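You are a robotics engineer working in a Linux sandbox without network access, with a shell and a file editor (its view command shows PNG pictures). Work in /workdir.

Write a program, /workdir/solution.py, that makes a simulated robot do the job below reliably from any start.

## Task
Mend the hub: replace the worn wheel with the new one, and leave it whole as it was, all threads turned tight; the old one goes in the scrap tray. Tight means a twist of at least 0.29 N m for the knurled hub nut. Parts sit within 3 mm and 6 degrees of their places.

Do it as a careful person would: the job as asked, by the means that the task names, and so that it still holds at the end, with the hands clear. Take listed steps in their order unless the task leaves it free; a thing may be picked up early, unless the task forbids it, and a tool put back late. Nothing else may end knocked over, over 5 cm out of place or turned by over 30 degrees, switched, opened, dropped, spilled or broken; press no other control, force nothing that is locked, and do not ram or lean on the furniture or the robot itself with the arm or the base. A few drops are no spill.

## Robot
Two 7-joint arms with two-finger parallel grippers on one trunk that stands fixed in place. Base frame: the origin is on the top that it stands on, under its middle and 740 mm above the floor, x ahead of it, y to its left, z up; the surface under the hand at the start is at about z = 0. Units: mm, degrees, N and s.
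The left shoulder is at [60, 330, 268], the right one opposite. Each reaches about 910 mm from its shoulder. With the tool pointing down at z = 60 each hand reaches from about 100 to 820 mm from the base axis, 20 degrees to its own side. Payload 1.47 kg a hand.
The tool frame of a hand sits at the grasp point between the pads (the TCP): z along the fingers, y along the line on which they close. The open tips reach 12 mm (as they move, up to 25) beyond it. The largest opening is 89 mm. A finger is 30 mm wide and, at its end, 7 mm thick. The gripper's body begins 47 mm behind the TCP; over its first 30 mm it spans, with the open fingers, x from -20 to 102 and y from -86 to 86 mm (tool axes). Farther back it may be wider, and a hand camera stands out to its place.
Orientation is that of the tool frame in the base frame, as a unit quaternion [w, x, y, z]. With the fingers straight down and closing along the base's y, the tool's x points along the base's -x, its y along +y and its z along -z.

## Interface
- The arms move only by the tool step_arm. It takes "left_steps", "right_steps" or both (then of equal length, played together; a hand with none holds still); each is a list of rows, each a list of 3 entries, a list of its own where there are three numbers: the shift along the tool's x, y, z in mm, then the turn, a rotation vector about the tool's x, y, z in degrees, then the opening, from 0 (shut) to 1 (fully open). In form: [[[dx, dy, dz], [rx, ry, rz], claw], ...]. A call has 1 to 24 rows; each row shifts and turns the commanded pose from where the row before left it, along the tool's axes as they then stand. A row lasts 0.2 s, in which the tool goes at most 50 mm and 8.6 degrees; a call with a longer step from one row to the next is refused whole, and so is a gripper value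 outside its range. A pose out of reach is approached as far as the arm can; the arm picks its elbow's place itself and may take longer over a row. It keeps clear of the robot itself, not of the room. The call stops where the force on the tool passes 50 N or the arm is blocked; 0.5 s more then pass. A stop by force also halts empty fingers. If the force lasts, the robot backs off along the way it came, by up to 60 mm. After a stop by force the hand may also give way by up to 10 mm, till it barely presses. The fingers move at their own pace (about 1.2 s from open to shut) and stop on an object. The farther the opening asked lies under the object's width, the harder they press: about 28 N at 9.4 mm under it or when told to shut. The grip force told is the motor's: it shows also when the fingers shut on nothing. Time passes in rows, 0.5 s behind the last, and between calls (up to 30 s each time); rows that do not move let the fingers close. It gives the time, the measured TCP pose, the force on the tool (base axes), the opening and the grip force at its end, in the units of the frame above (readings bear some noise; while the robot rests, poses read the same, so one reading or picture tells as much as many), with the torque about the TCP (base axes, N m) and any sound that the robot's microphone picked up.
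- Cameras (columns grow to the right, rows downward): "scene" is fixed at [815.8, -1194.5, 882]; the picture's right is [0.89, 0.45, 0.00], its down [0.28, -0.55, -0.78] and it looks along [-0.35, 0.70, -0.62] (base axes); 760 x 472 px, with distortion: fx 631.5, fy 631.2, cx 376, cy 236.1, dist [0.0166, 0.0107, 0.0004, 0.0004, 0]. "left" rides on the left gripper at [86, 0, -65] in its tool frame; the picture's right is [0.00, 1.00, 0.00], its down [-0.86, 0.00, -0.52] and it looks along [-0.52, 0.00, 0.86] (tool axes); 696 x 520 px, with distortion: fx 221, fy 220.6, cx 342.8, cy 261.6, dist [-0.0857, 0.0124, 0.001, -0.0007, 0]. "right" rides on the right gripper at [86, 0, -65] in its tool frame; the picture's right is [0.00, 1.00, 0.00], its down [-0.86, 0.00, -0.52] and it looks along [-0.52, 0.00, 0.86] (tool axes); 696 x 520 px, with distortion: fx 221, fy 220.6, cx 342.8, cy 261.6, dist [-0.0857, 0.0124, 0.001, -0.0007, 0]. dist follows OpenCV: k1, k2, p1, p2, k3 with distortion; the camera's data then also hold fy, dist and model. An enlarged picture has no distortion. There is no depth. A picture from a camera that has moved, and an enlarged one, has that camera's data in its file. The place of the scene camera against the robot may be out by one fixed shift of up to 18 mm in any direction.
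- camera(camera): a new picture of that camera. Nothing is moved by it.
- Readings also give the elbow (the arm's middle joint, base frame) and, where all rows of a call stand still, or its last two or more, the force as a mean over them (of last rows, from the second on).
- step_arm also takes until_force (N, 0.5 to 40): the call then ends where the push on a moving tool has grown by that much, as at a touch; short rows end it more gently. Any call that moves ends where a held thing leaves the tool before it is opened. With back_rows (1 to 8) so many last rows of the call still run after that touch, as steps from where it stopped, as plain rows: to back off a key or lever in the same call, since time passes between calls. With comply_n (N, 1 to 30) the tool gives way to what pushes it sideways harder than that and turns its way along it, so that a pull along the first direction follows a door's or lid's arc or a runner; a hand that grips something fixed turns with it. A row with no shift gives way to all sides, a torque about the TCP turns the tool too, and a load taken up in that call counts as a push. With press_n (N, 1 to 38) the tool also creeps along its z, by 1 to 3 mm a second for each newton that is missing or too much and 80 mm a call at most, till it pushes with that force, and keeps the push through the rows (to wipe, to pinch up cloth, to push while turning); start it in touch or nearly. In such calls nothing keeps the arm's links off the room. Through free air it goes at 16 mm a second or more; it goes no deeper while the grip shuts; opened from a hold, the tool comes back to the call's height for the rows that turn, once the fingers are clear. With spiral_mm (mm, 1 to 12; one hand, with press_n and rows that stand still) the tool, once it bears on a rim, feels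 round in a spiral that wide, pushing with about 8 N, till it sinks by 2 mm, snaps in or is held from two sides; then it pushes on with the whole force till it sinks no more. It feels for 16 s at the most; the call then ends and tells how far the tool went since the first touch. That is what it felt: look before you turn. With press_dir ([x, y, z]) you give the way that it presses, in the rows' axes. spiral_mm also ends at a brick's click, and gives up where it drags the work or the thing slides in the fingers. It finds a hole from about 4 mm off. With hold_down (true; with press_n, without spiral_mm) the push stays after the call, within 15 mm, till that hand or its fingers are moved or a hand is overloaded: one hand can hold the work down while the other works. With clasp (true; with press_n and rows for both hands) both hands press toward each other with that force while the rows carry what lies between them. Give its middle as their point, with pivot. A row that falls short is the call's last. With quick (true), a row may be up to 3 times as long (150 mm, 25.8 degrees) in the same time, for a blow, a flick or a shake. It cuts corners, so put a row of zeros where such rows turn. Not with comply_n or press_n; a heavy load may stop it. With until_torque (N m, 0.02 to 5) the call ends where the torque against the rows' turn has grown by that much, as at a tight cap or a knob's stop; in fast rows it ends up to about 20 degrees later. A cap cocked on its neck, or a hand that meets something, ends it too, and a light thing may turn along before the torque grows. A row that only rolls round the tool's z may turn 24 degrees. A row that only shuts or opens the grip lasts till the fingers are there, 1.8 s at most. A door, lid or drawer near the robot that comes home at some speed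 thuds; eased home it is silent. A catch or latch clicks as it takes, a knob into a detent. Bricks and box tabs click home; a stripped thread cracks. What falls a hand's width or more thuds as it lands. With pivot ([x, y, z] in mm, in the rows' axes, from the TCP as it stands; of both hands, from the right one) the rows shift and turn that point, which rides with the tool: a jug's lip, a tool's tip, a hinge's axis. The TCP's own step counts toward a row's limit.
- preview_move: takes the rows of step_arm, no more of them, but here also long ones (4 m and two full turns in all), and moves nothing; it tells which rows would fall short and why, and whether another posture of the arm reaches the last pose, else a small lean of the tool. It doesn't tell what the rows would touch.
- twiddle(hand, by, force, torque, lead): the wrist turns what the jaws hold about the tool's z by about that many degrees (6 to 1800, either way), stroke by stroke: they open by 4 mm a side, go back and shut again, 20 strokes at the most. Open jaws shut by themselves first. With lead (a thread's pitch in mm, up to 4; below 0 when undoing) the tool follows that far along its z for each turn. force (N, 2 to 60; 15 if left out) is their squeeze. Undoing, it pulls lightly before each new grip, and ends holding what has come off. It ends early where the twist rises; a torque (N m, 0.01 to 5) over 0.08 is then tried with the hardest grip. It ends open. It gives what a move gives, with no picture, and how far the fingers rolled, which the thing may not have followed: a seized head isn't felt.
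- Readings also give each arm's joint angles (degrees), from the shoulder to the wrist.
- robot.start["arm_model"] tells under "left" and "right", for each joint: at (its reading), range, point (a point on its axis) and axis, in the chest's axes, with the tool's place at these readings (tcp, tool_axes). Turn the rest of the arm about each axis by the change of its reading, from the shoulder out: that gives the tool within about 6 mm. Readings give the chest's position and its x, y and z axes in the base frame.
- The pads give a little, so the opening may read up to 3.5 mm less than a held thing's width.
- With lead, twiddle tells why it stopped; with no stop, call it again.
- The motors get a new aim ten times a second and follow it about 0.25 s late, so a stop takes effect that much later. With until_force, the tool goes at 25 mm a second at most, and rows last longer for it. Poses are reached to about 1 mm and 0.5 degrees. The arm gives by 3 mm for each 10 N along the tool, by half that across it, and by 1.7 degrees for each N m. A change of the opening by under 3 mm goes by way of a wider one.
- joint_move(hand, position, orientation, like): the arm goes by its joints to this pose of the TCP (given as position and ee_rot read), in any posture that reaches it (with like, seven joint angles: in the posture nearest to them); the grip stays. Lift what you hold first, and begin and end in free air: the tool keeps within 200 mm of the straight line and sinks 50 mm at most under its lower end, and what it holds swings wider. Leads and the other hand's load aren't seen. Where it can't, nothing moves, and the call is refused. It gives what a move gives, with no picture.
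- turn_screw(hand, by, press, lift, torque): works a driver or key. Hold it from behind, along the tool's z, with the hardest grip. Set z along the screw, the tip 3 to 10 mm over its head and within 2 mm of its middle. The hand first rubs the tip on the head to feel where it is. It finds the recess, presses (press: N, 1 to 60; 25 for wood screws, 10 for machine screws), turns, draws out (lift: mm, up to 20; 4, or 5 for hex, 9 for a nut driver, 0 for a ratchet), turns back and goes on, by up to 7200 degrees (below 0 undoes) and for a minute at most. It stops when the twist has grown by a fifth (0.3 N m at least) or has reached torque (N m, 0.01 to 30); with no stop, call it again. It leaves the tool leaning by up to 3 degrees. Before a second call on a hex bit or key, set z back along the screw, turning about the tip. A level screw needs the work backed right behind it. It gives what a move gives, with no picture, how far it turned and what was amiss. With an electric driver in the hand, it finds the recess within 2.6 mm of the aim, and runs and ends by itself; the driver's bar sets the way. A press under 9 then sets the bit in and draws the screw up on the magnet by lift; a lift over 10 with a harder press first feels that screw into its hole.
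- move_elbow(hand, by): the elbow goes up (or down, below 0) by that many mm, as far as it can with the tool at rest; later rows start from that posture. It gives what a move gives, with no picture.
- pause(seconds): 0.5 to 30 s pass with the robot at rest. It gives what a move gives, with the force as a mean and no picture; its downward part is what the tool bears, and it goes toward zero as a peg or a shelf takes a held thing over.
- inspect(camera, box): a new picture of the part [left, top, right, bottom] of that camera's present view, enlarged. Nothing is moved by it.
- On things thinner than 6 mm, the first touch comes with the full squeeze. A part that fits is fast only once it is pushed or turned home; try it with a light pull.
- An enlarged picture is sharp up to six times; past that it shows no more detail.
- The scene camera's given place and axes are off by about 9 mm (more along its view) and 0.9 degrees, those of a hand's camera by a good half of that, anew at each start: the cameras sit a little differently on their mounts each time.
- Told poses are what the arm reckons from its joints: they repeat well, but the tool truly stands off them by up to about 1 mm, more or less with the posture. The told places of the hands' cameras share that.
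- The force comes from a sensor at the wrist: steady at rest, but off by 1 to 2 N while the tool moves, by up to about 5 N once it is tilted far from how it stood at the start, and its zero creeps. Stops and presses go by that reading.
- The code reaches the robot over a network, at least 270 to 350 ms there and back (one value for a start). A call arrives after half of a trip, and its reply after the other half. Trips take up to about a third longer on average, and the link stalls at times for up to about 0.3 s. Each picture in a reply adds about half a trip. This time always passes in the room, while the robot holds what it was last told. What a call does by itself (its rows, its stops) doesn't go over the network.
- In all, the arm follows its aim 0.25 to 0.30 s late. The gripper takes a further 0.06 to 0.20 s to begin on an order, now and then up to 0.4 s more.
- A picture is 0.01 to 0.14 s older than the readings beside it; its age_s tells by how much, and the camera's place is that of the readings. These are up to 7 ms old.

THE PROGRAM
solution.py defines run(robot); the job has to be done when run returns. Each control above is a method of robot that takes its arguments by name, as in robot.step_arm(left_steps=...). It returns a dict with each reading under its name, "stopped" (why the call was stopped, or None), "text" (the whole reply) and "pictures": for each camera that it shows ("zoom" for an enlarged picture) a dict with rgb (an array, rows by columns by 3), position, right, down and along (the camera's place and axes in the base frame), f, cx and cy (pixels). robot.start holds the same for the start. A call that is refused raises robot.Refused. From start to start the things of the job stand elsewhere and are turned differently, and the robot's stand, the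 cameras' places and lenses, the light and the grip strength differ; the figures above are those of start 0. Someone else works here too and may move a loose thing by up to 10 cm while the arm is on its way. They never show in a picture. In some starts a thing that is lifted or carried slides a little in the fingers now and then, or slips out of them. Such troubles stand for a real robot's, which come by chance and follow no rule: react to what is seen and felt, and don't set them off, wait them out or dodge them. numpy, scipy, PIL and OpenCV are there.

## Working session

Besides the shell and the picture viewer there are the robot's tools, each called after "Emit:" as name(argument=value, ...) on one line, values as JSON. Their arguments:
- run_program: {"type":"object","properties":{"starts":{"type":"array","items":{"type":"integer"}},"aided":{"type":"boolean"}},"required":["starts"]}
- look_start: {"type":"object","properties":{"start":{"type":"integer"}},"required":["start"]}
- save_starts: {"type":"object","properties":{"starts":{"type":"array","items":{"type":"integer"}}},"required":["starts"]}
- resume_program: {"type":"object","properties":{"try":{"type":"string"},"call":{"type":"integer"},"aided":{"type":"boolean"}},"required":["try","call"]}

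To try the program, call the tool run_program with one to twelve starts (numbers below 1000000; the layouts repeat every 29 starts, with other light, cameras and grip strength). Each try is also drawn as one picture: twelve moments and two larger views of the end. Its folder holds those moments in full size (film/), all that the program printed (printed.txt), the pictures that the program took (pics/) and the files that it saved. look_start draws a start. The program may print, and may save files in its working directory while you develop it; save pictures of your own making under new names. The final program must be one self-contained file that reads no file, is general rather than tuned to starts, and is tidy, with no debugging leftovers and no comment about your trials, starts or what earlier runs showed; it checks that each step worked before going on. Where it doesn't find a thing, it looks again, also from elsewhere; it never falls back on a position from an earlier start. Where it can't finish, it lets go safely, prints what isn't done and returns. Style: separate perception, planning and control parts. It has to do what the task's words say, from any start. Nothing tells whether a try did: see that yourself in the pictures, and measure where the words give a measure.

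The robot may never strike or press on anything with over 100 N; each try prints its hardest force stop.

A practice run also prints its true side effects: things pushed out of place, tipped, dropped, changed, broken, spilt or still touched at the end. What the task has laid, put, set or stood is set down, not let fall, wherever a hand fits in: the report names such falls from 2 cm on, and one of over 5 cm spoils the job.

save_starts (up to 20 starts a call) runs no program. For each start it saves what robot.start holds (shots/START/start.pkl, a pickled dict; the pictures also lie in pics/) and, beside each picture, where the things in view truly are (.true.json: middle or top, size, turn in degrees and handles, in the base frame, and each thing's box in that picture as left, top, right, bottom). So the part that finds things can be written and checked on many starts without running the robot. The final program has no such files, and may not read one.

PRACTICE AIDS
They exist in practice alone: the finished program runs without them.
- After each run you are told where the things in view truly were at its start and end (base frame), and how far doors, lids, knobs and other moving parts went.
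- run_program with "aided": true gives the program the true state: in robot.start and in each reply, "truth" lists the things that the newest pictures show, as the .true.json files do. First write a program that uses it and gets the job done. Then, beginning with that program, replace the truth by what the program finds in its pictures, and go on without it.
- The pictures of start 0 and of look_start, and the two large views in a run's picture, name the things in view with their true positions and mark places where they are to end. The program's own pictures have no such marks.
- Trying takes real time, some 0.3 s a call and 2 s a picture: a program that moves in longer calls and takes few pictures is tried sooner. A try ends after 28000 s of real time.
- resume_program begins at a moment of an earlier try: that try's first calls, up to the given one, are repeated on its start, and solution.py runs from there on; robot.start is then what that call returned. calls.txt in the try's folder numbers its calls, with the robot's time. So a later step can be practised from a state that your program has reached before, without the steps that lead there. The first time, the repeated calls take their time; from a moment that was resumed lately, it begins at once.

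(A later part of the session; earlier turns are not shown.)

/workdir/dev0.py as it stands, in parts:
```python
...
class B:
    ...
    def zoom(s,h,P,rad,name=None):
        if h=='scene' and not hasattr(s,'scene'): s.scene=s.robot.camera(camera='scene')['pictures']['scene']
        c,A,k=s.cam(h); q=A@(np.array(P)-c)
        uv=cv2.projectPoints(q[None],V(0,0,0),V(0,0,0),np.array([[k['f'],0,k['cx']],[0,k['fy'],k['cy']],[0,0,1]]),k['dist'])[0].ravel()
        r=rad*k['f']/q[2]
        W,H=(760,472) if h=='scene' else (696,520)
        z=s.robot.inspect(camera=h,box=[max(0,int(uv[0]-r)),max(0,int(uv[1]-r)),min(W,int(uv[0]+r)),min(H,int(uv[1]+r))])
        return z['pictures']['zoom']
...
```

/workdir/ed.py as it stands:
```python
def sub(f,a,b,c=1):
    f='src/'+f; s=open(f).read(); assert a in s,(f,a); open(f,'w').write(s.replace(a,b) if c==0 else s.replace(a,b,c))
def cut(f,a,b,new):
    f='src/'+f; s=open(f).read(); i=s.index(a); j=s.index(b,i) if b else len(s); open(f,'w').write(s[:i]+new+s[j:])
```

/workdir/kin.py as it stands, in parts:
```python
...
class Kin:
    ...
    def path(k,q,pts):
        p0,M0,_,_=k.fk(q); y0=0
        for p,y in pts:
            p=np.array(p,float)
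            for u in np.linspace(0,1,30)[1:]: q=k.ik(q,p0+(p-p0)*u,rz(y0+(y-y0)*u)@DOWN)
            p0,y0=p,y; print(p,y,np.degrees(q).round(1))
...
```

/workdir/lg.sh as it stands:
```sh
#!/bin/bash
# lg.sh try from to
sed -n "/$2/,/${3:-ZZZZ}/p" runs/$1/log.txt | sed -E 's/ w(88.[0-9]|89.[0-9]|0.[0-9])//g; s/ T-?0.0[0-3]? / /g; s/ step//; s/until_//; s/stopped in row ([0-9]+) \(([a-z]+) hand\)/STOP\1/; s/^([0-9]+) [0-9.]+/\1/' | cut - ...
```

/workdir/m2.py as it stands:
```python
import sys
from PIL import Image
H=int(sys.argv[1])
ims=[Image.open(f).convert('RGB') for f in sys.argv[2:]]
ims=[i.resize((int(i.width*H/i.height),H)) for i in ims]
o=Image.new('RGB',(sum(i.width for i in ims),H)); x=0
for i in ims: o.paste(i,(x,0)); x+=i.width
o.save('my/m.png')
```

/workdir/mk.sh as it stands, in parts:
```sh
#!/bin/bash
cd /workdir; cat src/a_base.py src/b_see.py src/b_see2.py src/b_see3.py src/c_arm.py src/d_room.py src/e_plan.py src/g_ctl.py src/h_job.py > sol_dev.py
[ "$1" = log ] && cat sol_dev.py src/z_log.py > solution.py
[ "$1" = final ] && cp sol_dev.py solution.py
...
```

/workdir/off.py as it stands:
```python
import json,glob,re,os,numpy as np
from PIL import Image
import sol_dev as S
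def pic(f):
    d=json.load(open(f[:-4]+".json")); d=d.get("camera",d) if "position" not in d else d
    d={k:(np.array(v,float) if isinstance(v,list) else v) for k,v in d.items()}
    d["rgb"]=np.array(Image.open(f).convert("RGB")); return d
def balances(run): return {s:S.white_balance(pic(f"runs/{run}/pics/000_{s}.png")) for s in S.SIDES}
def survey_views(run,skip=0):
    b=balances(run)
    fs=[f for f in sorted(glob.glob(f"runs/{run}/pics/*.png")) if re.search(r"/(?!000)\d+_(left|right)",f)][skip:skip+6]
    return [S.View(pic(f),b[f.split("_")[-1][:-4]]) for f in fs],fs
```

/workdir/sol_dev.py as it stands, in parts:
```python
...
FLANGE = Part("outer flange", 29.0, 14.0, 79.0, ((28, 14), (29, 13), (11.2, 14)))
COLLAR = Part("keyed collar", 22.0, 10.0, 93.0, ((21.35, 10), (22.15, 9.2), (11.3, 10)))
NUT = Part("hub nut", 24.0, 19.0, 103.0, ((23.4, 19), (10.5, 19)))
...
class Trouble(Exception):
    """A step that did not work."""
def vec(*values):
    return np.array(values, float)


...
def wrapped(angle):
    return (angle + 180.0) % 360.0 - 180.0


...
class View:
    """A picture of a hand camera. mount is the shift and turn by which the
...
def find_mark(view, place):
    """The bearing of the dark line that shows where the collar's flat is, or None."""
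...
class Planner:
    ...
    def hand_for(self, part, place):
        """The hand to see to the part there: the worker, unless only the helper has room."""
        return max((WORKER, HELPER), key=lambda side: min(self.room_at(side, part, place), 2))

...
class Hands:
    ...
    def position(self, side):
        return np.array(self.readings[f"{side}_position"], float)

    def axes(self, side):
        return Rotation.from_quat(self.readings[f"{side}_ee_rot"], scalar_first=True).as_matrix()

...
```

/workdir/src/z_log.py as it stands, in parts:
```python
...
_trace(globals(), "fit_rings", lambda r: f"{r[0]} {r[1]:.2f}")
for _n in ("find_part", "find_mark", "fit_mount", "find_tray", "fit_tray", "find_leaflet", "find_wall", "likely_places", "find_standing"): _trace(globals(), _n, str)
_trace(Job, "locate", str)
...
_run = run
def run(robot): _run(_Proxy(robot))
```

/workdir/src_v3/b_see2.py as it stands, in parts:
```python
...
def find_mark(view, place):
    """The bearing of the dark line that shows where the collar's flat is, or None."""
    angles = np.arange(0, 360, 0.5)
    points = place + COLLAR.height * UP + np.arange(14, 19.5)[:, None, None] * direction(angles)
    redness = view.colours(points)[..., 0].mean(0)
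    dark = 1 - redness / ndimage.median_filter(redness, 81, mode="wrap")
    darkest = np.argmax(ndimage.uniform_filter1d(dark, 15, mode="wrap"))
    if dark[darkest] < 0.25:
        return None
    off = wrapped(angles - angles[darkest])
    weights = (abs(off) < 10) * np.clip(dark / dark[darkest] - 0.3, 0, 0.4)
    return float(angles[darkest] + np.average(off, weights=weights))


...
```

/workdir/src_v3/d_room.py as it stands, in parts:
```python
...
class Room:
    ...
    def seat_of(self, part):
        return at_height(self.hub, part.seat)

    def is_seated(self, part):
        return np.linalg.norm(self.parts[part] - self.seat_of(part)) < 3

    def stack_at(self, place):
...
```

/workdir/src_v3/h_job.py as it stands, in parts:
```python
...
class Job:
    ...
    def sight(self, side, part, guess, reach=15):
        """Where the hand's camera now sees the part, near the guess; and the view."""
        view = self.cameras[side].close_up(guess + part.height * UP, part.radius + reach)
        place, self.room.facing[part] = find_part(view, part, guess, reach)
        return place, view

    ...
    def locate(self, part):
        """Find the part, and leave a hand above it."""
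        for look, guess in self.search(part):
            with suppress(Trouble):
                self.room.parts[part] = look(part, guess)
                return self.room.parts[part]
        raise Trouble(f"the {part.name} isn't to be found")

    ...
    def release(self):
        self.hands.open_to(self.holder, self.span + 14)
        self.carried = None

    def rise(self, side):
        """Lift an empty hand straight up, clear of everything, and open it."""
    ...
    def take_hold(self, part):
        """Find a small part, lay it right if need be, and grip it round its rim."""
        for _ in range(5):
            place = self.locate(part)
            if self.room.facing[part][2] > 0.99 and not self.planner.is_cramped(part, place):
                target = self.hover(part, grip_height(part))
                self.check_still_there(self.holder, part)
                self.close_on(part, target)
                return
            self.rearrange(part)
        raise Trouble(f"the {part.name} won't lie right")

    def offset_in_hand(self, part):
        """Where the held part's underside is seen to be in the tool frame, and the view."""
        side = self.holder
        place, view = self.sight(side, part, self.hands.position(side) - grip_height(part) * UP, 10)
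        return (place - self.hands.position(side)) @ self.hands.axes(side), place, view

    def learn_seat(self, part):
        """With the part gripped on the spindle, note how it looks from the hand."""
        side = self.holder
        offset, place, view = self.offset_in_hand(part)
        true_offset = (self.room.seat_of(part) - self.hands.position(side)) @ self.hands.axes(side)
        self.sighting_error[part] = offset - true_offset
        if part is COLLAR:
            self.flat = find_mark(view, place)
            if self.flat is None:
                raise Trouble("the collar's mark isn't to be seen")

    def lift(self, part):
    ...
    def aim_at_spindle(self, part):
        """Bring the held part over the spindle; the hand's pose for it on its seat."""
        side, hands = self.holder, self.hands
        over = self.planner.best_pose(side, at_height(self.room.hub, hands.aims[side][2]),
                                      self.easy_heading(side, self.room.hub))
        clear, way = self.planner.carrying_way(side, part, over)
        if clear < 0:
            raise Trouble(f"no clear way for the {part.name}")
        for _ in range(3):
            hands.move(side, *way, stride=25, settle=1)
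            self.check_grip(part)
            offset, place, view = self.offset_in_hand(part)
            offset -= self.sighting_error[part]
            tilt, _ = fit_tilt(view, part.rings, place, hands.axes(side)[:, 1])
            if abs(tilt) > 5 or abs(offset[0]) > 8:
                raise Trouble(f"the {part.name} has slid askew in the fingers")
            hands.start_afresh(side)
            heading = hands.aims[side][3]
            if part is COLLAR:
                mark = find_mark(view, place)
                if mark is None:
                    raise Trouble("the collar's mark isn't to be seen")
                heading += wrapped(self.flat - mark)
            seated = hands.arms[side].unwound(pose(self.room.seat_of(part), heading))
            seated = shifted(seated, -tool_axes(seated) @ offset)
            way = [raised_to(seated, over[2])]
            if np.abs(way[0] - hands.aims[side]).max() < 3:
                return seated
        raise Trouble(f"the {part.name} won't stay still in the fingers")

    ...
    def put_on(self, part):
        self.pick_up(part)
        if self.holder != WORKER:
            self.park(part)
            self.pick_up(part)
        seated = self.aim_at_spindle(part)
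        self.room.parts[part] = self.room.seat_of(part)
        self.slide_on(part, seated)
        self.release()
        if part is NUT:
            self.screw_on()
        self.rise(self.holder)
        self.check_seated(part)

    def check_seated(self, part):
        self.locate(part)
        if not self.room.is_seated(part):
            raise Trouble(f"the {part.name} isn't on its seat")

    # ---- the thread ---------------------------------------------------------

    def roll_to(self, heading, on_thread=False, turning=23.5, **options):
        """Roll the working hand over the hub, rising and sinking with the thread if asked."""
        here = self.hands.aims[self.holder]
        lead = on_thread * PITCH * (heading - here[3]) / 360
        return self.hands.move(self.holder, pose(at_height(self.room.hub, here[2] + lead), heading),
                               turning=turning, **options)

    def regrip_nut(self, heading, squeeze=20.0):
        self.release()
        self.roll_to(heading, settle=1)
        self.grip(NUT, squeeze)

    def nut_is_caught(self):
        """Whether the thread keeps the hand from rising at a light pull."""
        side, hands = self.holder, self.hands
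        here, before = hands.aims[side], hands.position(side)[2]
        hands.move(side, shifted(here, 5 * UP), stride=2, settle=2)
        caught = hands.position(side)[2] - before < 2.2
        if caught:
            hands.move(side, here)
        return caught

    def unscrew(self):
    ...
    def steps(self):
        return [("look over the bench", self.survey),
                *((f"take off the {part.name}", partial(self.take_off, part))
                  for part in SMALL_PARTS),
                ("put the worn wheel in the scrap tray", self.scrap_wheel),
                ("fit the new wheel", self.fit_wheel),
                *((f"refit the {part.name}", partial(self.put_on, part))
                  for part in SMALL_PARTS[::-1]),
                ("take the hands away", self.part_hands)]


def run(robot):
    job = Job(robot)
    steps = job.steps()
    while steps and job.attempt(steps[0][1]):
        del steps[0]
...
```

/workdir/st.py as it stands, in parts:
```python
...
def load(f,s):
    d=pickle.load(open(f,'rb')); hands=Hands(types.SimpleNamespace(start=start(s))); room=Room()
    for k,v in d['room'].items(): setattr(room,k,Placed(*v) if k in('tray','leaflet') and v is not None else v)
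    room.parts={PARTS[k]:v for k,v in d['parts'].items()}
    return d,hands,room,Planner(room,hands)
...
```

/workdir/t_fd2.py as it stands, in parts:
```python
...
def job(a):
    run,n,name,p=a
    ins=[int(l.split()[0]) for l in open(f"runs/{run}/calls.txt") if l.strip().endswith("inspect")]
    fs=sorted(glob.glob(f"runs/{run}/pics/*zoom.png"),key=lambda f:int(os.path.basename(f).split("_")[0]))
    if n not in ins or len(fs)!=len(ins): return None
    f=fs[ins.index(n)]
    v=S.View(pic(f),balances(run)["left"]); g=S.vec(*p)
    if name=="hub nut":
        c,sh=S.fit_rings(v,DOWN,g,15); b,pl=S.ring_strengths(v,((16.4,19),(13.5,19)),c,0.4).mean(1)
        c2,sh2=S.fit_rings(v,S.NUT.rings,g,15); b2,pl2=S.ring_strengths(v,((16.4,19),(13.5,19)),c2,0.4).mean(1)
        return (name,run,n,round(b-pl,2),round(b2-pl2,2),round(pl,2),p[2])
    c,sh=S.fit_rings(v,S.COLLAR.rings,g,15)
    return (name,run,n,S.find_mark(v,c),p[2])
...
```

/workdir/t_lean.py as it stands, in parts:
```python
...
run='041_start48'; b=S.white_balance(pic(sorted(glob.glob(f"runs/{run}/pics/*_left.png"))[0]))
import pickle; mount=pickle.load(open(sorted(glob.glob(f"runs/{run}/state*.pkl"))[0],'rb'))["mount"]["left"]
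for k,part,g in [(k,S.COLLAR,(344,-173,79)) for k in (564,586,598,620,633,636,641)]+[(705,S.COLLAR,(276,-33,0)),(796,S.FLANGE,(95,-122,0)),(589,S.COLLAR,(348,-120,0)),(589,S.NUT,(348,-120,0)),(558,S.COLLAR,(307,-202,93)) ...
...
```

```bash
cd /workdir && python3 - <<'E'
from off import *
import pickle
run='043_start55'
ins=[int(l.split()[0]) for l in open(f"runs/{run}/calls.txt") if l.strip().endswith("inspect")]
fs=sorted(glob.glob(f"runs/{run}/pics/*zoom.png"),key=lambda f:int(os.path.basename(f).split("_")[0]))
mount=pickle.load(open(sorted(glob.glob(f"runs/{run}/state*.pkl"))[0],'rb'))["mount"]["left"]
for n,p in((78,(225.1,-111.1,93.3)),(240,(224.4,-111.1,93.1))):
    print(S.find_mark(S.View(pic(fs[ins.index(n)]),balances(run)['left'],mount),S.vec(*p)))
os.system("python3 m2.py 400 "+" ".join(fs[ins.index(n)] for n in (78,240)))
E
./lg.sh 043_start55 '== screw_on' 'ZZZ' 90 45 | grep -v "find_part"; for f in runs/02[3-6]*/log.txt; do grep "truth keyed" $f | sed -E 's/.*, (-?[0-9]+), -?[0-9]+\]/\1/' | (read a; b=$(tail -1); echo -n "$a>$b "); done
```

```text
179.54329555124386
184.14515618752412
== screw_on 
  -> stroke left [-234.4   90.6]
255 l[225.4 -113.9 134.7] h-69.4 F[-0.2 0.1 -0.5] w62.0 
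256 l[224.6 -111.7 134.6] h90.6 F[-0.1 0.3 -0.5] w62.0 
257 l[224.7 -111.7 134.7] h90.5 F[-0.1 0.1 -0.4] w47.7 
258 l[225.2 -111.2 133.5] h125.5 F[0.1 0.8 -0.5] w47.7 {'torque': 0.2} 
259 l[225. -111.2 133.5] h125.5 F[-0.3 0.6 -0.4] w62.0 
260 l[224.9 -111.7 133.2] h90.4 F[-0.4 0.6 -0.8] w62.0 
261 l[225. -111.7 133.1] h90.3 F[-0.2 0.4 -0.6] w48.0 
262 l[225.3 -111.5 131.9] h125.5 F[-0.3 0.8 -0.3] w48.0 {'torque': 0.2} 
263 l[225.3 -111.5 131.9] h125.5 F[-0.1 0.3 -0.3] w62.3 
264 l[225.3 -111.4 131.9] h90.4 F[0. 0.4 -0.6] w62.3 
265 l[224.9 -111.3 131.9] h90.3 F[-0.4 0.4 -0.4] w48.0 
266 l[225. -111.4 130.3] h125.3 F[-0.2 1.1 -0.5] w48.0 {'torque': 0.2} 
267 l[225. -111.4 130.3] h125.3 F[0. 0.5 -0.5] w62.3 
268 l[225.2 -111.4 130. ] h90.3 F[-0.2 0.6 -0.6] w62.3 
269 l[224.7 -111.5 130.1] h90.2 F[-0.4 0.2 -0.5] w47.7 
270 l[225.2 -111.7 129.1] h125.5 F[-1. 0.8 -0.3] T-0.06 w47.1 {'torque': 0.2} 
271 l[225.2 -111.7 129. ] h125.5 F[-0.4 0.3 -0.4] w62.0 
272 l[224.5 -111.4 128.7] h90.6 F[0. 0.2 -0.1] w62.0 
273 l[224.8 -111.4 128.9] h90.5 F[0.1 0.3 -0.2] w46.8 
274 l[224. -111.7 127.5] h-129.6 F[-2.3 -0.1 -0.4] T-0.16 w46.8 {'torque': 0.2} STOP11: th
== tighten 
275 l[224.7 -111.3 128.2] h-129.2 F[-0.7 0.1 -0.6] w62.3 
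276 l[225.8 -110.3 127.6] h-41.5 F[-0.2 0.4 -0.2] w62.3 
277 l[225.3 -111.1 127.9] h-41.8 F[-1. -0.9 -0.2] T-0.33 w46.5 
278 l[225.5 -111.3 127.9] h-42.7 F[-2. -3.9 -0.5] T0.43 w46.5 
279 l[225.5 -111.4 127.9] h-44.4 F[-2. -4.4 -0.4] T0.71 w46.5 
280 l[225.5 -111.3 127.8] h-44.6 F[-0.5 -0.2 -0.4] w62.0 
281 l[225.2 -110.5 171.6] h-45.5 F[-0.8 0.2 -0.7] w62.0 
282 l[225.7 -110.7 172.1] h-45.4 F[-0.5 0.1 -0.6] 
283 join l[225.1 -111. 173.2] h-69.8 F[0. 0.3 -0.4] 
  -> fit_rings  [ 225.4 -111.6  103.1] 0.99
  -> fit_rings  [ 225.4 -112.   108.4] 1.00
  -> locate hub nut [ 225.3 -111.5  103. ]
285 join l[270.7 40.2 400.2] h-50.1 F[-0.5 0. -0.7] 
-45>-45 -46>-46 -45>-47 -90>-90 -89>-88 -46>-49 -46>-46 -46>-48 -46>-48 -45>-47 -89>-44 -45>-47 -45>-45 -45>-44 -45>-45 -45>-48 -45>-45 -90>-90 -46>-46 -45>-45 -90>-90 -90>-90 -45>-48 -90>-89 -45>-45 -90>-90 -89>-89 -47>-44 -45>-45 -89>-88 -45>-45 -90>-90 -46>-49 -45>-46 -46>-48 -52>-45 -45>-45 -45>-45 -45>-47 -45>-45 -45>-45 
```

View /workdir/my/m.png

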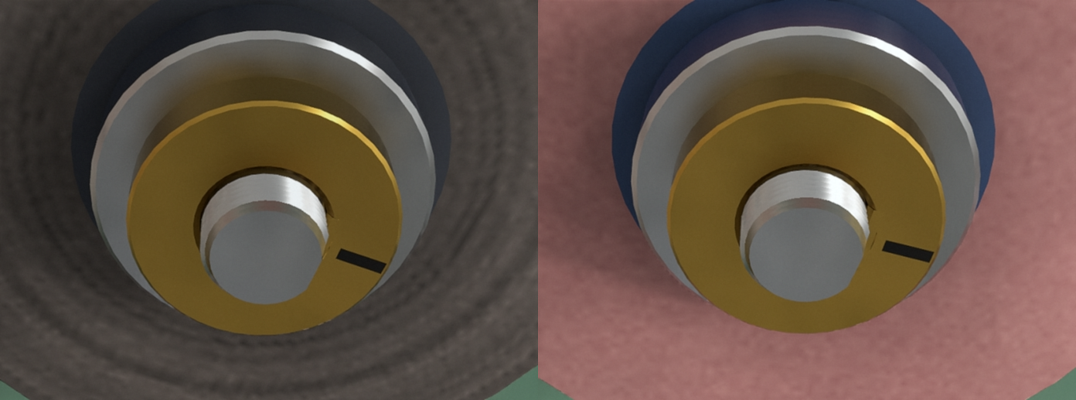

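```bash
cd /workdir && python3 - <<'E'
from ed import *
sub('b_see2.py','''shows where the collar's flat is, or None."""''','''shows where the collar's flat is."""''')
sub('b_see2.py','''    if dark[darkest] < 0.25:
        return None''','''    if dark[darkest] < 0.25:
        raise Trouble("the collar's mark isn't to be seen")''')
sub('h_job.py','''        offset, place, view = self.offset_in_hand(part)
        true_offset = (self.room.seat_of(part) - self.hands.position(side)) @ self.hands.axes(side)
        self.sighting_error[part] = offset - true_offset
        if part is COLLAR:
            self.flat = find_mark(view, place)
            if self.flat is None:
                raise Trouble("the collar's mark isn't to be seen")
''','''        true_offset = (self.room.seat_of(part) - self.hands.position(side)) @ self.hands.axes(side)
        self.sighting_error[part] = self.offset_in_hand(part)[0] - true_offset
''')
sub('h_job.py','''                mark = find_mark(view, place)
                if mark is None:
                    raise Trouble("the collar's mark isn't to be seen")
                heading += wrapped(self.flat - mark)
''','''                heading += wrapped(self.flat - find_mark(view, place))
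''')
sub('h_job.py','''        self.rise(self.holder)
        self.check_seated(part)

    def check_seated(self, part):
        self.locate(part)
        if not self.room.is_seated(part):
            raise Trouble(f"the {part.name} isn't on its seat")
''','''        self.rise(self.holder)
        if part is COLLAR:
            self.square_collar()
        else:
            self.check_seated(part)

    def check_seated(self, part):
        self.locate(part)
        if not self.room.is_seated(part):
            raise Trouble(f"the {part.name} isn't on its seat")

    def seated_collar_mark(self):
        self.check_seated(COLLAR)
        seat = self.room.seat_of(COLLAR)
        place, view = self.sight(self.planner.hand_for(COLLAR, seat), COLLAR, seat)
        return find_mark(view, place)

    def note_flat(self):
        self.flat = self.seated_collar_mark()

    def square_collar(self):
        """The collar has some play on the spindle's flat: turn it till it sits as it did."""
        for tolerance in (2.0, 3.0, 4.0):
            off = wrapped(self.flat - self.seated_collar_mark())
            if abs(off) < tolerance:
                return
            self.take_hold(COLLAR)
            self.roll_to(self.hands.aims[self.holder][3] + off, settle=2)
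            self.release()
            self.rise(self.holder)
        raise Trouble("the collar doesn't sit square")
''')
cut('h_job.py','''        return [("look over the bench"''','''def run(robot)''','''        return [("look over the bench", self.survey),
                ("take off the hub nut", partial(self.take_off, NUT)),
                ("see how the keyed collar sits", self.note_flat),
                ("take off the keyed collar", partial(self.take_off, COLLAR)),
                ("take off the outer flange", partial(self.take_off, FLANGE)),
                ("put the worn wheel in the scrap tray", self.scrap_wheel),
                ("fit the new wheel", self.fit_wheel),
                ("refit the outer flange", partial(self.put_on, FLANGE)),
                ("refit the keyed collar", partial(self.put_on, COLLAR)),
                ("refit and tighten the hub nut", partial(self.put_on, NUT)),
                ("take the hands away", self.part_hands)]


''')
sub('d_room.py','''        return np.linalg.norm(self.parts[part] - self.seat_of(part)) < 3
''','''        return (np.linalg.norm(self.parts[part] - self.seat_of(part)) < 3
                and self.lies_right(part))

    def lies_right(self, part):
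        return self.facing[part][2] > 0.99
''')
sub('h_job.py','self.room.facing[part][2] > 0.99 and','self.room.lies_right(part) and')
sub('z_log.py','"find_part", ','')
E
./mk.sh log; python3 lint.py x
```

```text
(no output)
```

Emit:
run_program(starts=[55,59,60,61,62,63,64,65])

```text
start 55: the program ran to its end; ended at 712 s after 349 calls; force stops 0; side effects: none; picture: runs/044_start55/film.png
truly, at the start (base frame, mm): new wheel middle [228.0, 210.0, 63.0], turned -77.0 degrees; outer flange middle [225.0, -110.0, 86.0], turned -90.0 degrees; keyed collar middle [225.0, -110.0, 98.0], turned -90.0 degrees; knurled hub nut middle [225.0, -110.0, 113.0], turned -90.0 degrees; worn wheel middle [225.0, -110.0, 73.0], turned -90.0 degrees; scrap top [280.0, -350.0, 4.0], turned -73.0 degrees; leaflet middle [535.0, -25.0, 133.0], turned -89.0 degrees; scrap tray middle [280.0, -350.0, 13.0], turned -73.0 degrees; duct tape middle [580.0, -560.0, 24.0], turned -90.0 degrees; wheel rest middle [228.0, 210.0, 33.0], turned -77.0 degrees
truly, at the end (base frame, mm): new wheel middle [225.0, -110.0, 73.0], turned -78.0 degrees; outer flange middle [225.0, -110.0, 86.0], turned -84.0 degrees; keyed collar middle [225.0, -110.0, 98.0], turned -89.0 degrees; knurled hub nut middle [225.0, -110.0, 112.0], turned -96.0 degrees; worn wheel middle [289.0, -341.0, 11.0], turned -98.0 degrees; scrap top [281.0, -352.0, 4.0], turned -72.0 degrees; leaflet middle [535.0, -25.0, 133.0], turned -89.0 degrees; wheel rest middle [227.0, 210.0, 33.0], turned -77.0 degrees; scrap tray middle [281.0, -352.0, 13.0], turned -72.0 degrees
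Trouble: the outer flange doesn't go on to the spindle.
The wheel is changed, and the nut is tight at 0.72 N m.

start 59: the program ran to its end; ended at 638 s after 317 calls; force stops 0; side effects: none; picture: runs/044_start59/film.png
truly, at the start (base frame, mm): new wheel middle [161.0, 49.0, 63.0], turned -66.0 degrees; outer flange middle [308.0, -131.0, 86.0], turned -45.0 degrees; keyed collar middle [308.0, -131.0, 98.0], turned -45.0 degrees; knurled hub nut middle [308.0, -131.0, 113.0], turned -45.0 degrees; worn wheel middle [308.0, -131.0, 73.0], turned -45.0 degrees; scrap top [459.0, -426.0, 4.0], turned -49.0 degrees; leaflet middle [563.0, -13.0, 133.0], turned -47.0 degrees; scrap tray middle [459.0, -426.0, 13.0], turned -49.0 degrees; wheel rest middle [161.0, 49.0, 33.0], turned -66.0 degrees
truly, at the end (base frame, mm): new wheel middle [308.0, -131.0, 73.0], turned -66.0 degrees; outer flange middle [308.0, -131.0, 86.0], turned -28.0 degrees; keyed collar middle [308.0, -131.0, 98.0], turned -45.0 degrees; knurled hub nut middle [308.0, -131.0, 112.0], turned -18.0 degrees; worn wheel middle [463.0, -409.0, 11.0], turned -45.0 degrees; scrap top [460.0, -427.0, 4.0], turned -49.0 degrees; wheel rest middle [161.0, 49.0, 33.0], turned -66.0 degrees; scrap tray middle [460.0, -427.0, 13.0], turned -49.0 degrees; leaflet middle [563.0, -13.0, 133.0], turned -47.0 degrees
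Trouble: the keyed collar isn't seen where it should be.
The wheel is changed, and the nut is tight at 0.57 N m.

start 60: the program ran to its end; ended at 621 s after 298 calls; force stops 0; side effects: none; picture: runs/044_start60/film.png
truly, at the start (base frame, mm): new wheel middle [125.0, 133.0, 63.0], turned -83.0 degrees; outer flange middle [225.0, -110.0, 86.0], turned -90.0 degrees; keyed collar middle [225.0, -110.0, 98.0], turned -90.0 degrees; knurled hub nut middle [225.0, -110.0, 113.0], turned -90.0 degrees; worn wheel middle [225.0, -110.0, 73.0], turned -90.0 degrees; scrap top [294.0, -438.0, 4.0], turned -104.0 degrees; leaflet middle [520.0, -37.0, 133.0], turned -101.0 degrees; scrap tray middle [294.0, -438.0, 13.0], turned -104.0 degrees; duct tape middle [580.0, -560.0, 24.0], turned -90.0 degrees
truly, at the end (base frame, mm): new wheel middle [225.0, -110.0, 73.0], turned -122.0 degrees; outer flange middle [225.0, -110.0, 86.0], turned -126.0 degrees; keyed collar middle [225.0, -110.0, 98.0], turned -90.0 degrees; knurled hub nut middle [225.0, -110.0, 112.0], turned -110.0 degrees; worn wheel middle [296.0, -439.0, 11.0], turned -105.0 degrees; scrap top [294.0, -438.0, 4.0], turned -104.0 degrees; scrap tray middle [294.0, -438.0, 13.0], turned -104.0 degrees; leaflet middle [520.0, -37.0, 133.0], turned -101.0 degrees; wheel rest middle [126.0, 132.0, 33.0], turned -83.0 degrees
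Trouble: stopped in row 10 (left hand): the held thing left the tool; the commanded pose is now the measured one.
The wheel is changed, and the nut is tight at 0.57 N m.

start 61: the program ran to its end; ended at 774 s after 372 calls; force stops 0; side effects: none; picture: runs/044_start61/film.png
truly, at the start (base frame, mm): new wheel middle [155.0, 100.0, 63.0], turned -86.0 degrees; outer flange middle [275.0, -160.0, 86.0], turned -90.0 degrees; keyed collar middle [275.0, -160.0, 98.0], turned -90.0 degrees; knurled hub nut middle [275.0, -160.0, 113.0], turned -90.0 degrees; worn wheel middle [275.0, -160.0, 73.0], turned -90.0 degrees; scrap top [355.0, -441.0, 4.0], turned -56.0 degrees; scrap tray middle [355.0, -441.0, 13.0], turned -56.0 degrees; leaflet middle [515.0, -42.0, 133.0], turned -89.0 degrees; duct tape middle [630.0, -610.0, 24.0], turned -90.0 degrees; wheel rest middle [155.0, 100.0, 33.0], turned -86.0 degrees
truly, at the end (base frame, mm): new wheel middle [302.0, -183.0, 79.0], turned -113.0 degrees; outer flange middle [164.0, -93.0, 7.0], turned 135.0 degrees; keyed collar middle [268.0, 53.0, 5.0], turned -44.0 degrees; knurled hub nut middle [333.0, 12.0, 10.0], turned -18.0 degrees; worn wheel middle [361.0, -426.0, 11.0], turned -91.0 degrees; scrap top [356.0, -441.0, 4.0], turned -56.0 degrees; leaflet middle [515.0, -42.0, 133.0], turned -89.0 degrees; wheel rest middle [161.0, 99.0, 33.0], turned -85.0 degrees; scrap tray middle [356.0, -441.0, 13.0], turned -56.0 degrees
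Trouble: a pose was out of reach.
Trouble: the new wheel isn't to be found.
Trouble: the new wheel isn't to be found.
Trouble: the new wheel isn't to be found.
Trouble: the new wheel isn't to be found.
Trouble: the new wheel isn't to be found.
Trouble: it found no way there; nothing moved.
Trouble: the new wheel isn't to be found.
Not done: fit the new wheel; refit the outer flange; refit the keyed collar; refit and tighten the hub nut; take the hands away

start 62: the program ran to its end; ended at 606 s after 294 calls; force stops 0; side effects: none; picture: runs/044_start62/film.png
truly, at the start (base frame, mm): new wheel middle [91.0, -142.0, 63.0], turned -25.0 degrees; outer flange middle [308.0, -202.0, 86.0], turned -45.0 degrees; keyed collar middle [308.0, -202.0, 98.0], turned -45.0 degrees; knurled hub nut middle [308.0, -202.0, 113.0], turned -45.0 degrees; worn wheel middle [308.0, -202.0, 73.0], turned -45.0 degrees; scrap top [473.0, -448.0, 4.0], turned -48.0 degrees; leaflet middle [455.0, 75.0, 133.0], turned -51.0 degrees; scrap tray middle [473.0, -448.0, 13.0], turned -48.0 degrees; wheel rest middle [91.0, -142.0, 33.0], turned -25.0 degrees
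truly, at the end (base frame, mm): new wheel middle [307.0, -201.0, 73.0], turned -43.0 degrees; outer flange middle [307.0, -201.0, 86.0], turned -48.0 degrees; keyed collar middle [307.0, -202.0, 98.0], turned -45.0 degrees; knurled hub nut middle [308.0, -202.0, 112.0], turned 24.0 degrees; worn wheel middle [477.0, -454.0, 11.0], turned -45.0 degrees; scrap top [473.0, -449.0, 4.0], turned -48.0 degrees; leaflet middle [455.0, 75.0, 133.0], turned -51.0 degrees; scrap tray middle [473.0, -449.0, 13.0], turned -48.0 degrees
The wheel is changed, and the nut is tight at 0.65 N m.

start 63: the program ran to its end; ended at 682 s after 329 calls; force stops 0; side effects: none; picture: runs/044_start63/film.png
truly, at the start (base frame, mm): new wheel middle [180.0, -54.0, 63.0], turned -46.0 degrees; outer flange middle [308.0, -202.0, 86.0], turned -45.0 degrees; keyed collar middle [308.0, -202.0, 98.0], turned -45.0 degrees; knurled hub nut middle [308.0, -202.0, 113.0], turned -45.0 degrees; worn wheel middle [308.0, -202.0, 73.0], turned -45.0 degrees; scrap top [537.0, -395.0, 4.0], turned -67.0 degrees; leaflet middle [416.0, 56.0, 133.0], turned -30.0 degrees; scrap tray middle [537.0, -395.0, 13.0], turned -67.0 degrees; wheel rest middle [180.0, -54.0, 33.0], turned -46.0 degrees
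truly, at the end (base frame, mm): new wheel middle [307.0, -202.0, 73.0], turned -46.0 degrees; outer flange middle [307.0, -202.0, 86.0], turned -46.0 degrees; keyed collar middle [307.0, -201.0, 98.0], turned -45.0 degrees; knurled hub nut middle [308.0, -202.0, 112.0], turned 21.0 degrees; worn wheel middle [539.0, -397.0, 11.0], turned -45.0 degrees; scrap top [538.0, -395.0, 4.0], turned -67.0 degrees; leaflet middle [416.0, 56.0, 133.0], turned -30.0 degrees; wheel rest middle [181.0, -54.0, 33.0], turned -46.0 degrees
Trouble: stopped in row 8 (left hand): the held thing left the tool; the commanded pose is now the measured one.
The wheel is changed, and the nut is tight at 0.52 N m.

start 64: the program ran to its end; ended at 689 s after 336 calls; force stops 0; side effects: none; picture: runs/044_start64/film.png
truly, at the start (base frame, mm): new wheel middle [94.0, -153.0, 63.0], turned -61.0 degrees; outer flange middle [308.0, -202.0, 86.0], turned -45.0 degrees; keyed collar middle [308.0, -202.0, 98.0], turned -45.0 degrees; knurled hub nut middle [308.0, -202.0, 113.0], turned -45.0 degrees; worn wheel middle [308.0, -202.0, 73.0], turned -45.0 degrees; scrap top [497.0, -428.0, 4.0], turned -44.0 degrees; leaflet middle [581.0, -95.0, 133.0], turned -49.0 degrees; wheel rest middle [94.0, -153.0, 33.0], turned -61.0 degrees; scrap tray middle [497.0, -428.0, 13.0], turned -44.0 degrees
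truly, at the end (base frame, mm): new wheel middle [308.0, -201.0, 73.0], turned -77.0 degrees; outer flange middle [308.0, -202.0, 86.0], turned -48.0 degrees; keyed collar middle [308.0, -202.0, 98.0], turned -47.0 degrees; knurled hub nut middle [308.0, -202.0, 112.0], turned -43.0 degrees; worn wheel middle [501.0, -412.0, 11.0], turned -45.0 degrees; scrap top [498.0, -429.0, 4.0], turned -44.0 degrees; scrap tray middle [498.0, -429.0, 13.0], turned -44.0 degrees
Trouble: the hub nut isn't seen where it should be.
The wheel is changed, and the nut is tight at 0.61 N m.

start 65: the program ran to its end; ended at 627 s after 309 calls; force stops 0; side effects: none; picture: runs/044_start65/film.png
truly, at the start (base frame, mm): new wheel middle [150.0, 96.0, 63.0], turned -35.0 degrees; outer flange middle [237.0, -131.0, 86.0], turned -45.0 degrees; keyed collar middle [237.0, -131.0, 98.0], turned -45.0 degrees; knurled hub nut middle [237.0, -131.0, 113.0], turned -45.0 degrees; worn wheel middle [237.0, -131.0, 73.0], turned -45.0 degrees; scrap top [406.0, -327.0, 4.0], turned -44.0 degrees; leaflet middle [495.0, -21.0, 133.0], turned -49.0 degrees; scrap tray middle [406.0, -327.0, 13.0], turned -44.0 degrees; wheel rest middle [150.0, 96.0, 33.0], turned -35.0 degrees
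truly, at the end (base frame, mm): new wheel middle [237.0, -130.0, 73.0], turned -36.0 degrees; outer flange middle [237.0, -131.0, 86.0], turned -46.0 degrees; keyed collar middle [237.0, -131.0, 98.0], turned -45.0 degrees; knurled hub nut middle [237.0, -131.0, 112.0], turned -14.0 degrees; worn wheel middle [407.0, -311.0, 10.0], turned -46.0 degrees; scrap top [406.0, -327.0, 4.0], turned -44.0 degrees; leaflet middle [495.0, -21.0, 133.0], turned -49.0 degrees; wheel rest middle [152.0, 96.0, 33.0], turned -36.0 degrees; scrap tray middle [406.0, -327.0, 13.0], turned -44.0 degrees
The wheel is changed, and the nut is tight at 0.54 N m.
```

```bash
cd /workdir; ./lg.sh 044_start61 '== fit_wheel' '== let_go' 230 48 | grep -v fit_rings | sed -E 's/ h-?[0-9.]+//g; s/ T-?[0-9.]+//g'; grep -c . runs/044_start61/joints.txt
```

```text
== fit_wheel 
157 join r[299.8 -499.9 400.1] F[0. 0.9 0.1] 
158 join l[141. 139.3 195.5] F[0. -0.2 0.1] 
  -> locate new wheel [155.8 100.5  56. ]
  -> clasps new wheel 15.1 [155.8 100.5  56.  168.    0.    0. ] [ 276.6 -159.7   66.   160.     0.     0. ]
160 join l[270.3 39.6 400.5] F[-0.1 -0.7 -0.6] 
161 join l[203.9 -133.1 138.4] F[0.1 -0.1 -0.3] 
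162 join r[349. -186.2 138.5] F[-0.2 0.2 0.2] 
163 prev  every row is in reach
164 prev  every row is in reach
165 l[81.6 116.6 138.8] F[-0.1 -0.4 -0.4] r[232.4 84. 139.7] F[-0.1 0.1 0.1] 
166 l[81.7 116.5 138.8] F[0. -0.7 -0.5] r[232.4 83.9 139.7] F[0. -0.2 0.3] 
168 l[78.5 117.2 90.7] F[0. -0.7 -0.2] r[235.5 83.6 91.4] F[-0.1 0.1 -0. ] 
169 l[78.9 117.1 68. ] F[-0.3 -0.5 -0.2] r[235. 83.5 69.6] F[-0.1 0.1 0.1] {'force': 8} 
170 l[85.2 115.5 68.2] F[-7.2 -1.3 -0.2] r[229.5 85.4 69.6] F[2.8 0.5 -0.5] 
171 l[86.6 115.5 68. ] F[-11.8 -0.7 0.3] r[230.6 85.1 69.8] F[8. -0.7 -1.5] 
172 l[87.1 115.7 68. ] F[-17.2 2.2 0.6] r[230.9 84.8 70. ] F[12.3 -2.9 -1.7] 
173 l[87.1 115.7 68.1] F[-16.8 2.4 0.7] r[230.9 84.9 69.9] F[15.3 -3.6 -0.2] 
174 l[87.1 115.6 68.2] F[-18.9 3.6 -1. ] r[230.9 84.6 70.2] F[17.4 -3.4 -1.9] 
175 l[86.8 115.7 68.2] F[-17.4 2.5 -1.6] r[230.6 84.7 70.2] F[16.9 -3.2 -2. ] 
176 l[87.5 116. 70.8] F[-17.5 1.7 -2.5] r[230.7 84.5 72.4] F[16.6 -2.1 -2.5] 
177 l[86.6 115.9 76.4] F[-17.1 2.8 -3. ] r[230.6 85.1 76.9] F[16.8 -3.3 -1.7] 
178 l[87.5 115.8 84.5] F[-17.9 2.7 -3.2] r[231. 84.9 84.8] F[17.8 -2.9 -1.6] 
179 l[87.2 115.4 138. ] F[-18.9 3.9 -2.9] r[230.9 84.4 138.8] F[18.9 -4.2 -2. ] 
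180 l[100.5 79.2 137.7] F[-18.2 3.8 -2.9] r[244.3 48.2 139. ] F[17.8 -4.4 -2.1] 
181 l[134.6 9.7 136.9] F[-17.5 5.5 -2.1] r[275.7 -31.2 138.1] F[17.4 -6.1 -2.4] 
182 l[169.2 -64.4 137.7] F[-14.9 6.9 -2.6] r[310.4 -104.2 138.3] F[14.9 -7.1 -2.1] 
183 l[205.6 -134.7 138.6] F[-13.6 6.7 -2.5] r[344. -184. 138.8] F[13.5 -7.3 -2.3] 
184 l[206.1 -134.6 138.3] F[-14.2 6.4 -2.6] r[344.6 -184. 138.3] F[13.8 -7.1 -2.2] 
185 l[206.5 -135.1 121.1] F[-14.1 6.7 -3. ] r[345.2 -184.1 121.1] F[14. -7.4 -1.9] 
186 l[206.1 -135.1 120.9] F[-13.9 6.2 -3.7] r[344.9 -184.2 116.6] F[13.3 -6.6 -1.2]  left hand out of reach, approached as far as the arm can: row 1 (row 1: the arm would meet the other arm; short by 6.0 
187 l[206.7 -135.6 109.4] F[-30.2 15.1 -3. ] r[345.2 -184.2 109.1] F[30.3 -15.4 -1.8] 
188 l[207. -136.2 115.1] F[-24.9 8.7 -3.7] r[345.7 -184.8 112.8] F[24.7 -9.3 -0.9] 
189 l[207.5 -136.5 122. ] F[-20.7 6.5 -3.7] r[346.1 -185.2 119.4] F[20.7 -6.5 -1.4] 
190 l[207.4 -136.3 139.3] F[-18.8 4.8 -3.4] r[346.3 -185. 137.9] F[19. -5.2 -1.8] 
191 l[190.8 -97.7 138.9] F[-20.4 2.8 -3.2] r[329. -147.7 138.7] F[20.1 -3. -1.9] 
192 l[155.4 -27.3 137. ] F[-22.1 1.2 -3.1] r[296.7 -68.8 138.2] F[22. -1.4 -2. ] 
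193 l[122. 46.7 137.9] F[-21.5 1.3 -3.2] r[263.2 4.2 138.1] F[21.3 -1.5 -1.8] 
194 l[86.6 115.8 137.3] F[-18.8 2.2 -3. ] r[230.4 83.3 137.7] F[18.7 -2.1 -2. ] 
195 l[87.3 116.4 137.7] F[-17.8 3.3 -3.1] r[230.9 83.5 137.9] F[17.8 -3.6 -1.5] 
196 l[87.2 116.4 120.7] F[-17.3 3.5 -3. ] r[230.9 83.7 120.5] F[17.5 -3.8 -2. ] 
197 l[87.5 116. 94.1] F[-18.3 4.8 -3.4] r[231.3 83.3 93.9] F[18.4 -5.3 -1.3] 
198 l[86.9 116.1 90.9] F[-17.6 6. -2.9] r[230.5 84.3 91.2] F[17.5 -6.4 -2.1] 
199 l[86.9 116.2 88. ] F[-17.6 6. -3. ] r[230.6 84.6 87.7] F[17.4 -6.3 -1.8] 
200 l[86.6 115.5 85.9] F[-17.2 6.5 -3. ] r[230.5 84.8 85.7] F[17.1 -6.7 -2.2] 
201 l[86.6 115.3 82.1] F[-17.1 6.1 -2.8] r[230.8 84.7 82.7] F[17.1 -6.4 -2.1] 
263
```

```bash
cd /workdir && ./lg.sh 044_start55 '== put_on outer' '== put_on keyed' 75 90 | grep -E "fit_r|comply|==|locate" | cut -c1-70;  ./lg.sh 044_start55 '== take_off outer' '== scrap' 75 12; grep fit_mount runs/044_start55/log.txt | cut -c1-150
```

```text
== put_on outer flange
  -> fit_rings  [352.1 -95.4  -0.2] 0.96
  -> locate outer flange [352.2 -95.4   0. ]
  -> fit_rings  [351.6 -95.8  -0.3] 0.97
  -> fit_rings  [ 225.3 -110.6  126.5] 1.00
217 l[223.9 -109.4 129.8] h-69.3 F[0.3 -0.5 -1.2] w56.4 {'comply_n': 1
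218 l[224.5 -109.7 138.3] h-69.3 F[0. 0.5 -3.1] w56.4 {'comply_n': 1} 
221 l[224.1 -109.5 130. ] h-69.3 F[-0.4 -0.6 -2. ] w56.4 {'comply_n': 
222 l[224. -109.6 137.8] h-69.3 F[-0.6 0.5 -2.8] w56.4 {'comply_n': 1}
225 l[224.2 -108.7 129.7] h-69.4 F[-0.4 -0.5 -1.8] w56.4 {'comply_n': 
226 l[223.9 -108.3 138.4] h-69.4 F[-0.1 0.5 -2.8] w56.4 {'comply_n': 1
229 l[223. -107.7 131.6] h-69.3 F[0.1 0.6 -1.9] w56.4 {'comply_n': 1, 
230 l[223. -107.4 137.4] h-69.3 F[-0.6 0.4 -3.1] w56.4 {'comply_n': 1}
233 l[223.1 -108.1 131.5] h-69.2 F[0.4 1. -1.9] w56.4 {'comply_n': 1, 
234 l[222.8 -107.7 137.5] h-69.2 F[0. 0.3 -3.2] w56.4 {'comply_n': 1} 
237 l[223.8 -109.5 129.5] h-69.2 F[0.5 -0.6 -2.4] w56.4 {'comply_n': 1
238 l[223.5 -110. 138.2] h-69.2 F[-0.1 0.4 -2.8] w56.4 {'comply_n': 1}
241 l[223.8 -109.3 129.9] h-69.3 F[-0.2 0.3 -2.2] w56.4 {'comply_n': 1
242 l[223.6 -109.4 137.7] h-69.3 F[-0.6 0.3 -3. ] w56.4 {'comply_n': 1
== let_go 
== put_on outer flange
  -> fit_rings  [355.8 -93.3  -0.2] 0.95
  -> locate outer flange [355.9 -93.3   0. ]
  -> fit_rings  [355.6 -93.7  -0.3] 0.97
  -> fit_rings  [ 225.4 -112.1  126.3] 0.94
  -> fit_rings  [ 223.3 -108.3  126.7] 0.94
263 l[224.8 -110.6 102.7] h-68.8 F[-0.9 0.8 -1. ] w56.1 {'comply_n': 1
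264 l[224.5 -110. 103. ] h-68.8 F[0.2 -2.1 3.1] w56.1 {'comply_n': 1, 
  -> fit_rings  [ 224.5 -110.6   78.8] 0.96
  -> locate outer flange [ 224.6 -110.6   79. ]
== put_on keyed collar
== take_off outer flange
93 join l[226.1 -110.1 172.6] h-69.6 F[-0.2 0.2 -0.2] 
  -> fit_rings  [ 224.9 -110.9   78.9] 0.98
  -> locate outer flange [ 224.9 -111.    79. ]
95 l[224.1 -111.5 170.9] h-69.6 F[-0.2 0.2 -0.4] 
96 l[223.3 -112. 123.2] h-69.6 F[0.1 0.3 -0.4] w75.6 
  -> fit_rings  [ 225.  -111.3   79.1] 0.89
98 l[224.1 -112.2 101.1] h-69.6 F[-0.5 0.3 -0.2] w75.6 {'force': 8} 
99 l[225. -111.9 101.7] h-69.5 F[0.9 0.4 0.1] w57.4 
  -> fit_rings  [ 223.2 -107.9   77.3] 0.58
101 l[223.2 -111.7 148.9] h-69.6 F[0. 0.2 -2.6] w57.4 
102 l[353.1 -94.5 40.9] h20.5 F[0.3 0.2 -2.7] w57.4 
  -> fit_mount  (array([-4.5,  1.2, 12.6,  0.2,  0.3,  0.4]), array([ 225.4, -109.8,   66. ]), 2.013046374427539)
  -> fit_mount  (array([-4.6,  2. , -1.4,  0.2, -0.2, -0.4]), array([ 225., -111.,   66.]), 0.4813367561748016)
```

```bash
cd /workdir && grep "^186 " runs/044_start61/log.txt | cut -c150-; ./lg.sh 044_start61 '^202 ' 'ZZZ' 260 46 | grep -v fit_rings | sed -E 's/ h-?[0-9.]+//g; s/ T-?[0-9.]+//g; s/out of reach, approached as far as the arm can//' | cut -c1-170; grep -E "^(162|169|185|186) " runs/044_start61/joints.txt; python3 - <<'E'
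from off import *
run='044_start55'
ins=[int(l.split()[0]) for l in open(f"runs/{run}/calls.txt") if l.strip().endswith("inspect")]
fs=sorted(glob.glob(f"runs/{run}/pics/*zoom.png"),key=lambda f:int(os.path.basename(f).split("_")[0]))
print([n for n in ins if 210<n<265])
os.system("python3 m2.py 400 "+" ".join(fs[ins.index(n)] for n in (100,214)))
E
```

```text
f reach, approached as far as the arm can: row 1 (row 1: the arm would meet the other arm; short by 6.0 mm and 0.0 degrees)
202 l[86.9 115.4 79.7] F[-18.2 4.9 -3.1] r[231.2 85.4 79.9] F[17.9 -5.3 -1.9] 
203 l[86.7 114.7 76.7] F[-17.3 4.3 -3. ] r[230.8 84.8 76.4] F[17.2 -4.8 -1.7] 
204 l[86.8 115.4 73.3] F[-17.8 3.9 -3. ] r[230.7 85.8 74. ] F[17.3 -4.4 -1.6] 
205 l[86.7 115.2 71.1] F[-18. 2.9 -3.4] r[231. 85. 70.5] F[18. -3.1 -1.4] 
206 l[86.6 114.9 68.3] F[-16.2 4.3 -0.6] r[230.8 85.7 69.6] F[16.6 -5. 2.9] 
207 l[90.1 113.8 68. ] F[-21. 4.3 4. ] r[234.2 84.2 70.1] F[14.1 -3.1 0.5] 
208 l[90.3 114.3 81.3] F[-14.8 2.2 -2.9] r[234.3 84.9 85.3] F[15. -2.5 -2.2] 
209 l[90.2 113.9 134.7] F[-14.1 1.7 -2.5] r[234.3 84.1 138.3] F[14.1 -2. -2.2] 
210 l[208. -134.6 138.9] F[-10.8 3. -2.6] r[346.7 -184.3 139.3] F[10.8 -3.9 -2.1] 
211 l[208. -134.6 138.8] F[-10.9 3.4 -2.6] r[346.7 -184.2 139.3] F[10.8 -3.8 -2.2] 
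212 join r[299.8 -499.7 400.2] F[0.2 0.2 0.1] 
213 join l[269.9 40. 399.8] F[0. -0.4 -0.6] 
  !! fit_wheel  a pose was out of reach
== let_go 
== fit_wheel 
214 join l[115.8 121.4 196.1] F[0.1 -0.2 -0.2] 
216 join l[198.5 156.7 250.1] F[-0.2 -0.4 -0.8] 
218 join l[86.7 109.5 249.8] F[-0.2 -0.4 -0.2] 
  -> likely_places new wheel [array([ 267.8, -151.5,   66. ])]
220 join l[228.1 -131. 205.4] F[0. -0.5 -0.6] 
222 join l[269.7 -19.9 429.7] F[0. -0.5 -0.4] 
224 join l[270. -19.9 429.6] F[-0.1 -0.4 -0.5] 
226 join l[270.1 -20. 429.7] F[-0.1 -0.3 -0.3] 
228 join r[329.7 -399.6 430.1] F[0.1 -0.1 -0.1] 
230 join r[330. -399.8 429.9] F[-0.1 -0.1 0. ] 
232 join r[329.9 -399.9 429.8] F[0.1 0. -0.5] 
  -> find_wall  (array([1., 0., 0.]), np.float64(724.6174722384774))
  -> find_leaflet  Placed(place=array([423., -43.,   0.]), angle=1.0)
  -> find_tray  Placed(place=array([ 357., -439.,    0.]), angle=-57.0)
  -> likely_places new wheel [array([ 283.8, -155.5,   66. ])]
234 join r[299.9 -500.3 400. ] F[-0.3 -0.1 0. ] 
235 join l[242.9 -136.5 205.9] F[0. -0.3 -0.4] 
  !! locate new wheel the new wheel isn't to be found
  !! fit_wheel  the new wheel isn't to be found
== let_go 
== fit_wheel 
237 join l[111.5 91. 195.9] F[0. -0.2 -0.8] 
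239 join l[198.8 156.2 250.1] F[-0.2 -0.7 -0.6] 
241 join l[86.7 109.6 250.1] F[0. -0.2 -0.3] 
  -> likely_places new wheel [array([ 267.8, -151.5,   66. ])]
243 join l[224.7 -162.1 205.8] F[0.3 -0.4 -0.4] 
162 73.4 9.1 -0.7 121.4 -0.1 49.5 -127.4 26.9 -21.2 -0.4 153.8 -0.5 47.5 46.8
169 79.8 -38.1 7.7 178.7 7.6 39.5 -112.2 43.5 11.9 23.3 132.5 -7.4 36.7 84.4
185 70.7 11.8 1.6 120.8 0.5 48.4 -128.2 27.5 -20.1 -0.4 156.4 -0.3 43.0 47.3
186 70.6 11.9 1.7 120.7 0.6 48.5 -128.4 27.5 -19.4 -0.4 156.7 -0.2 42.1 47.3
[214, 250, 253, 258, 260]
```

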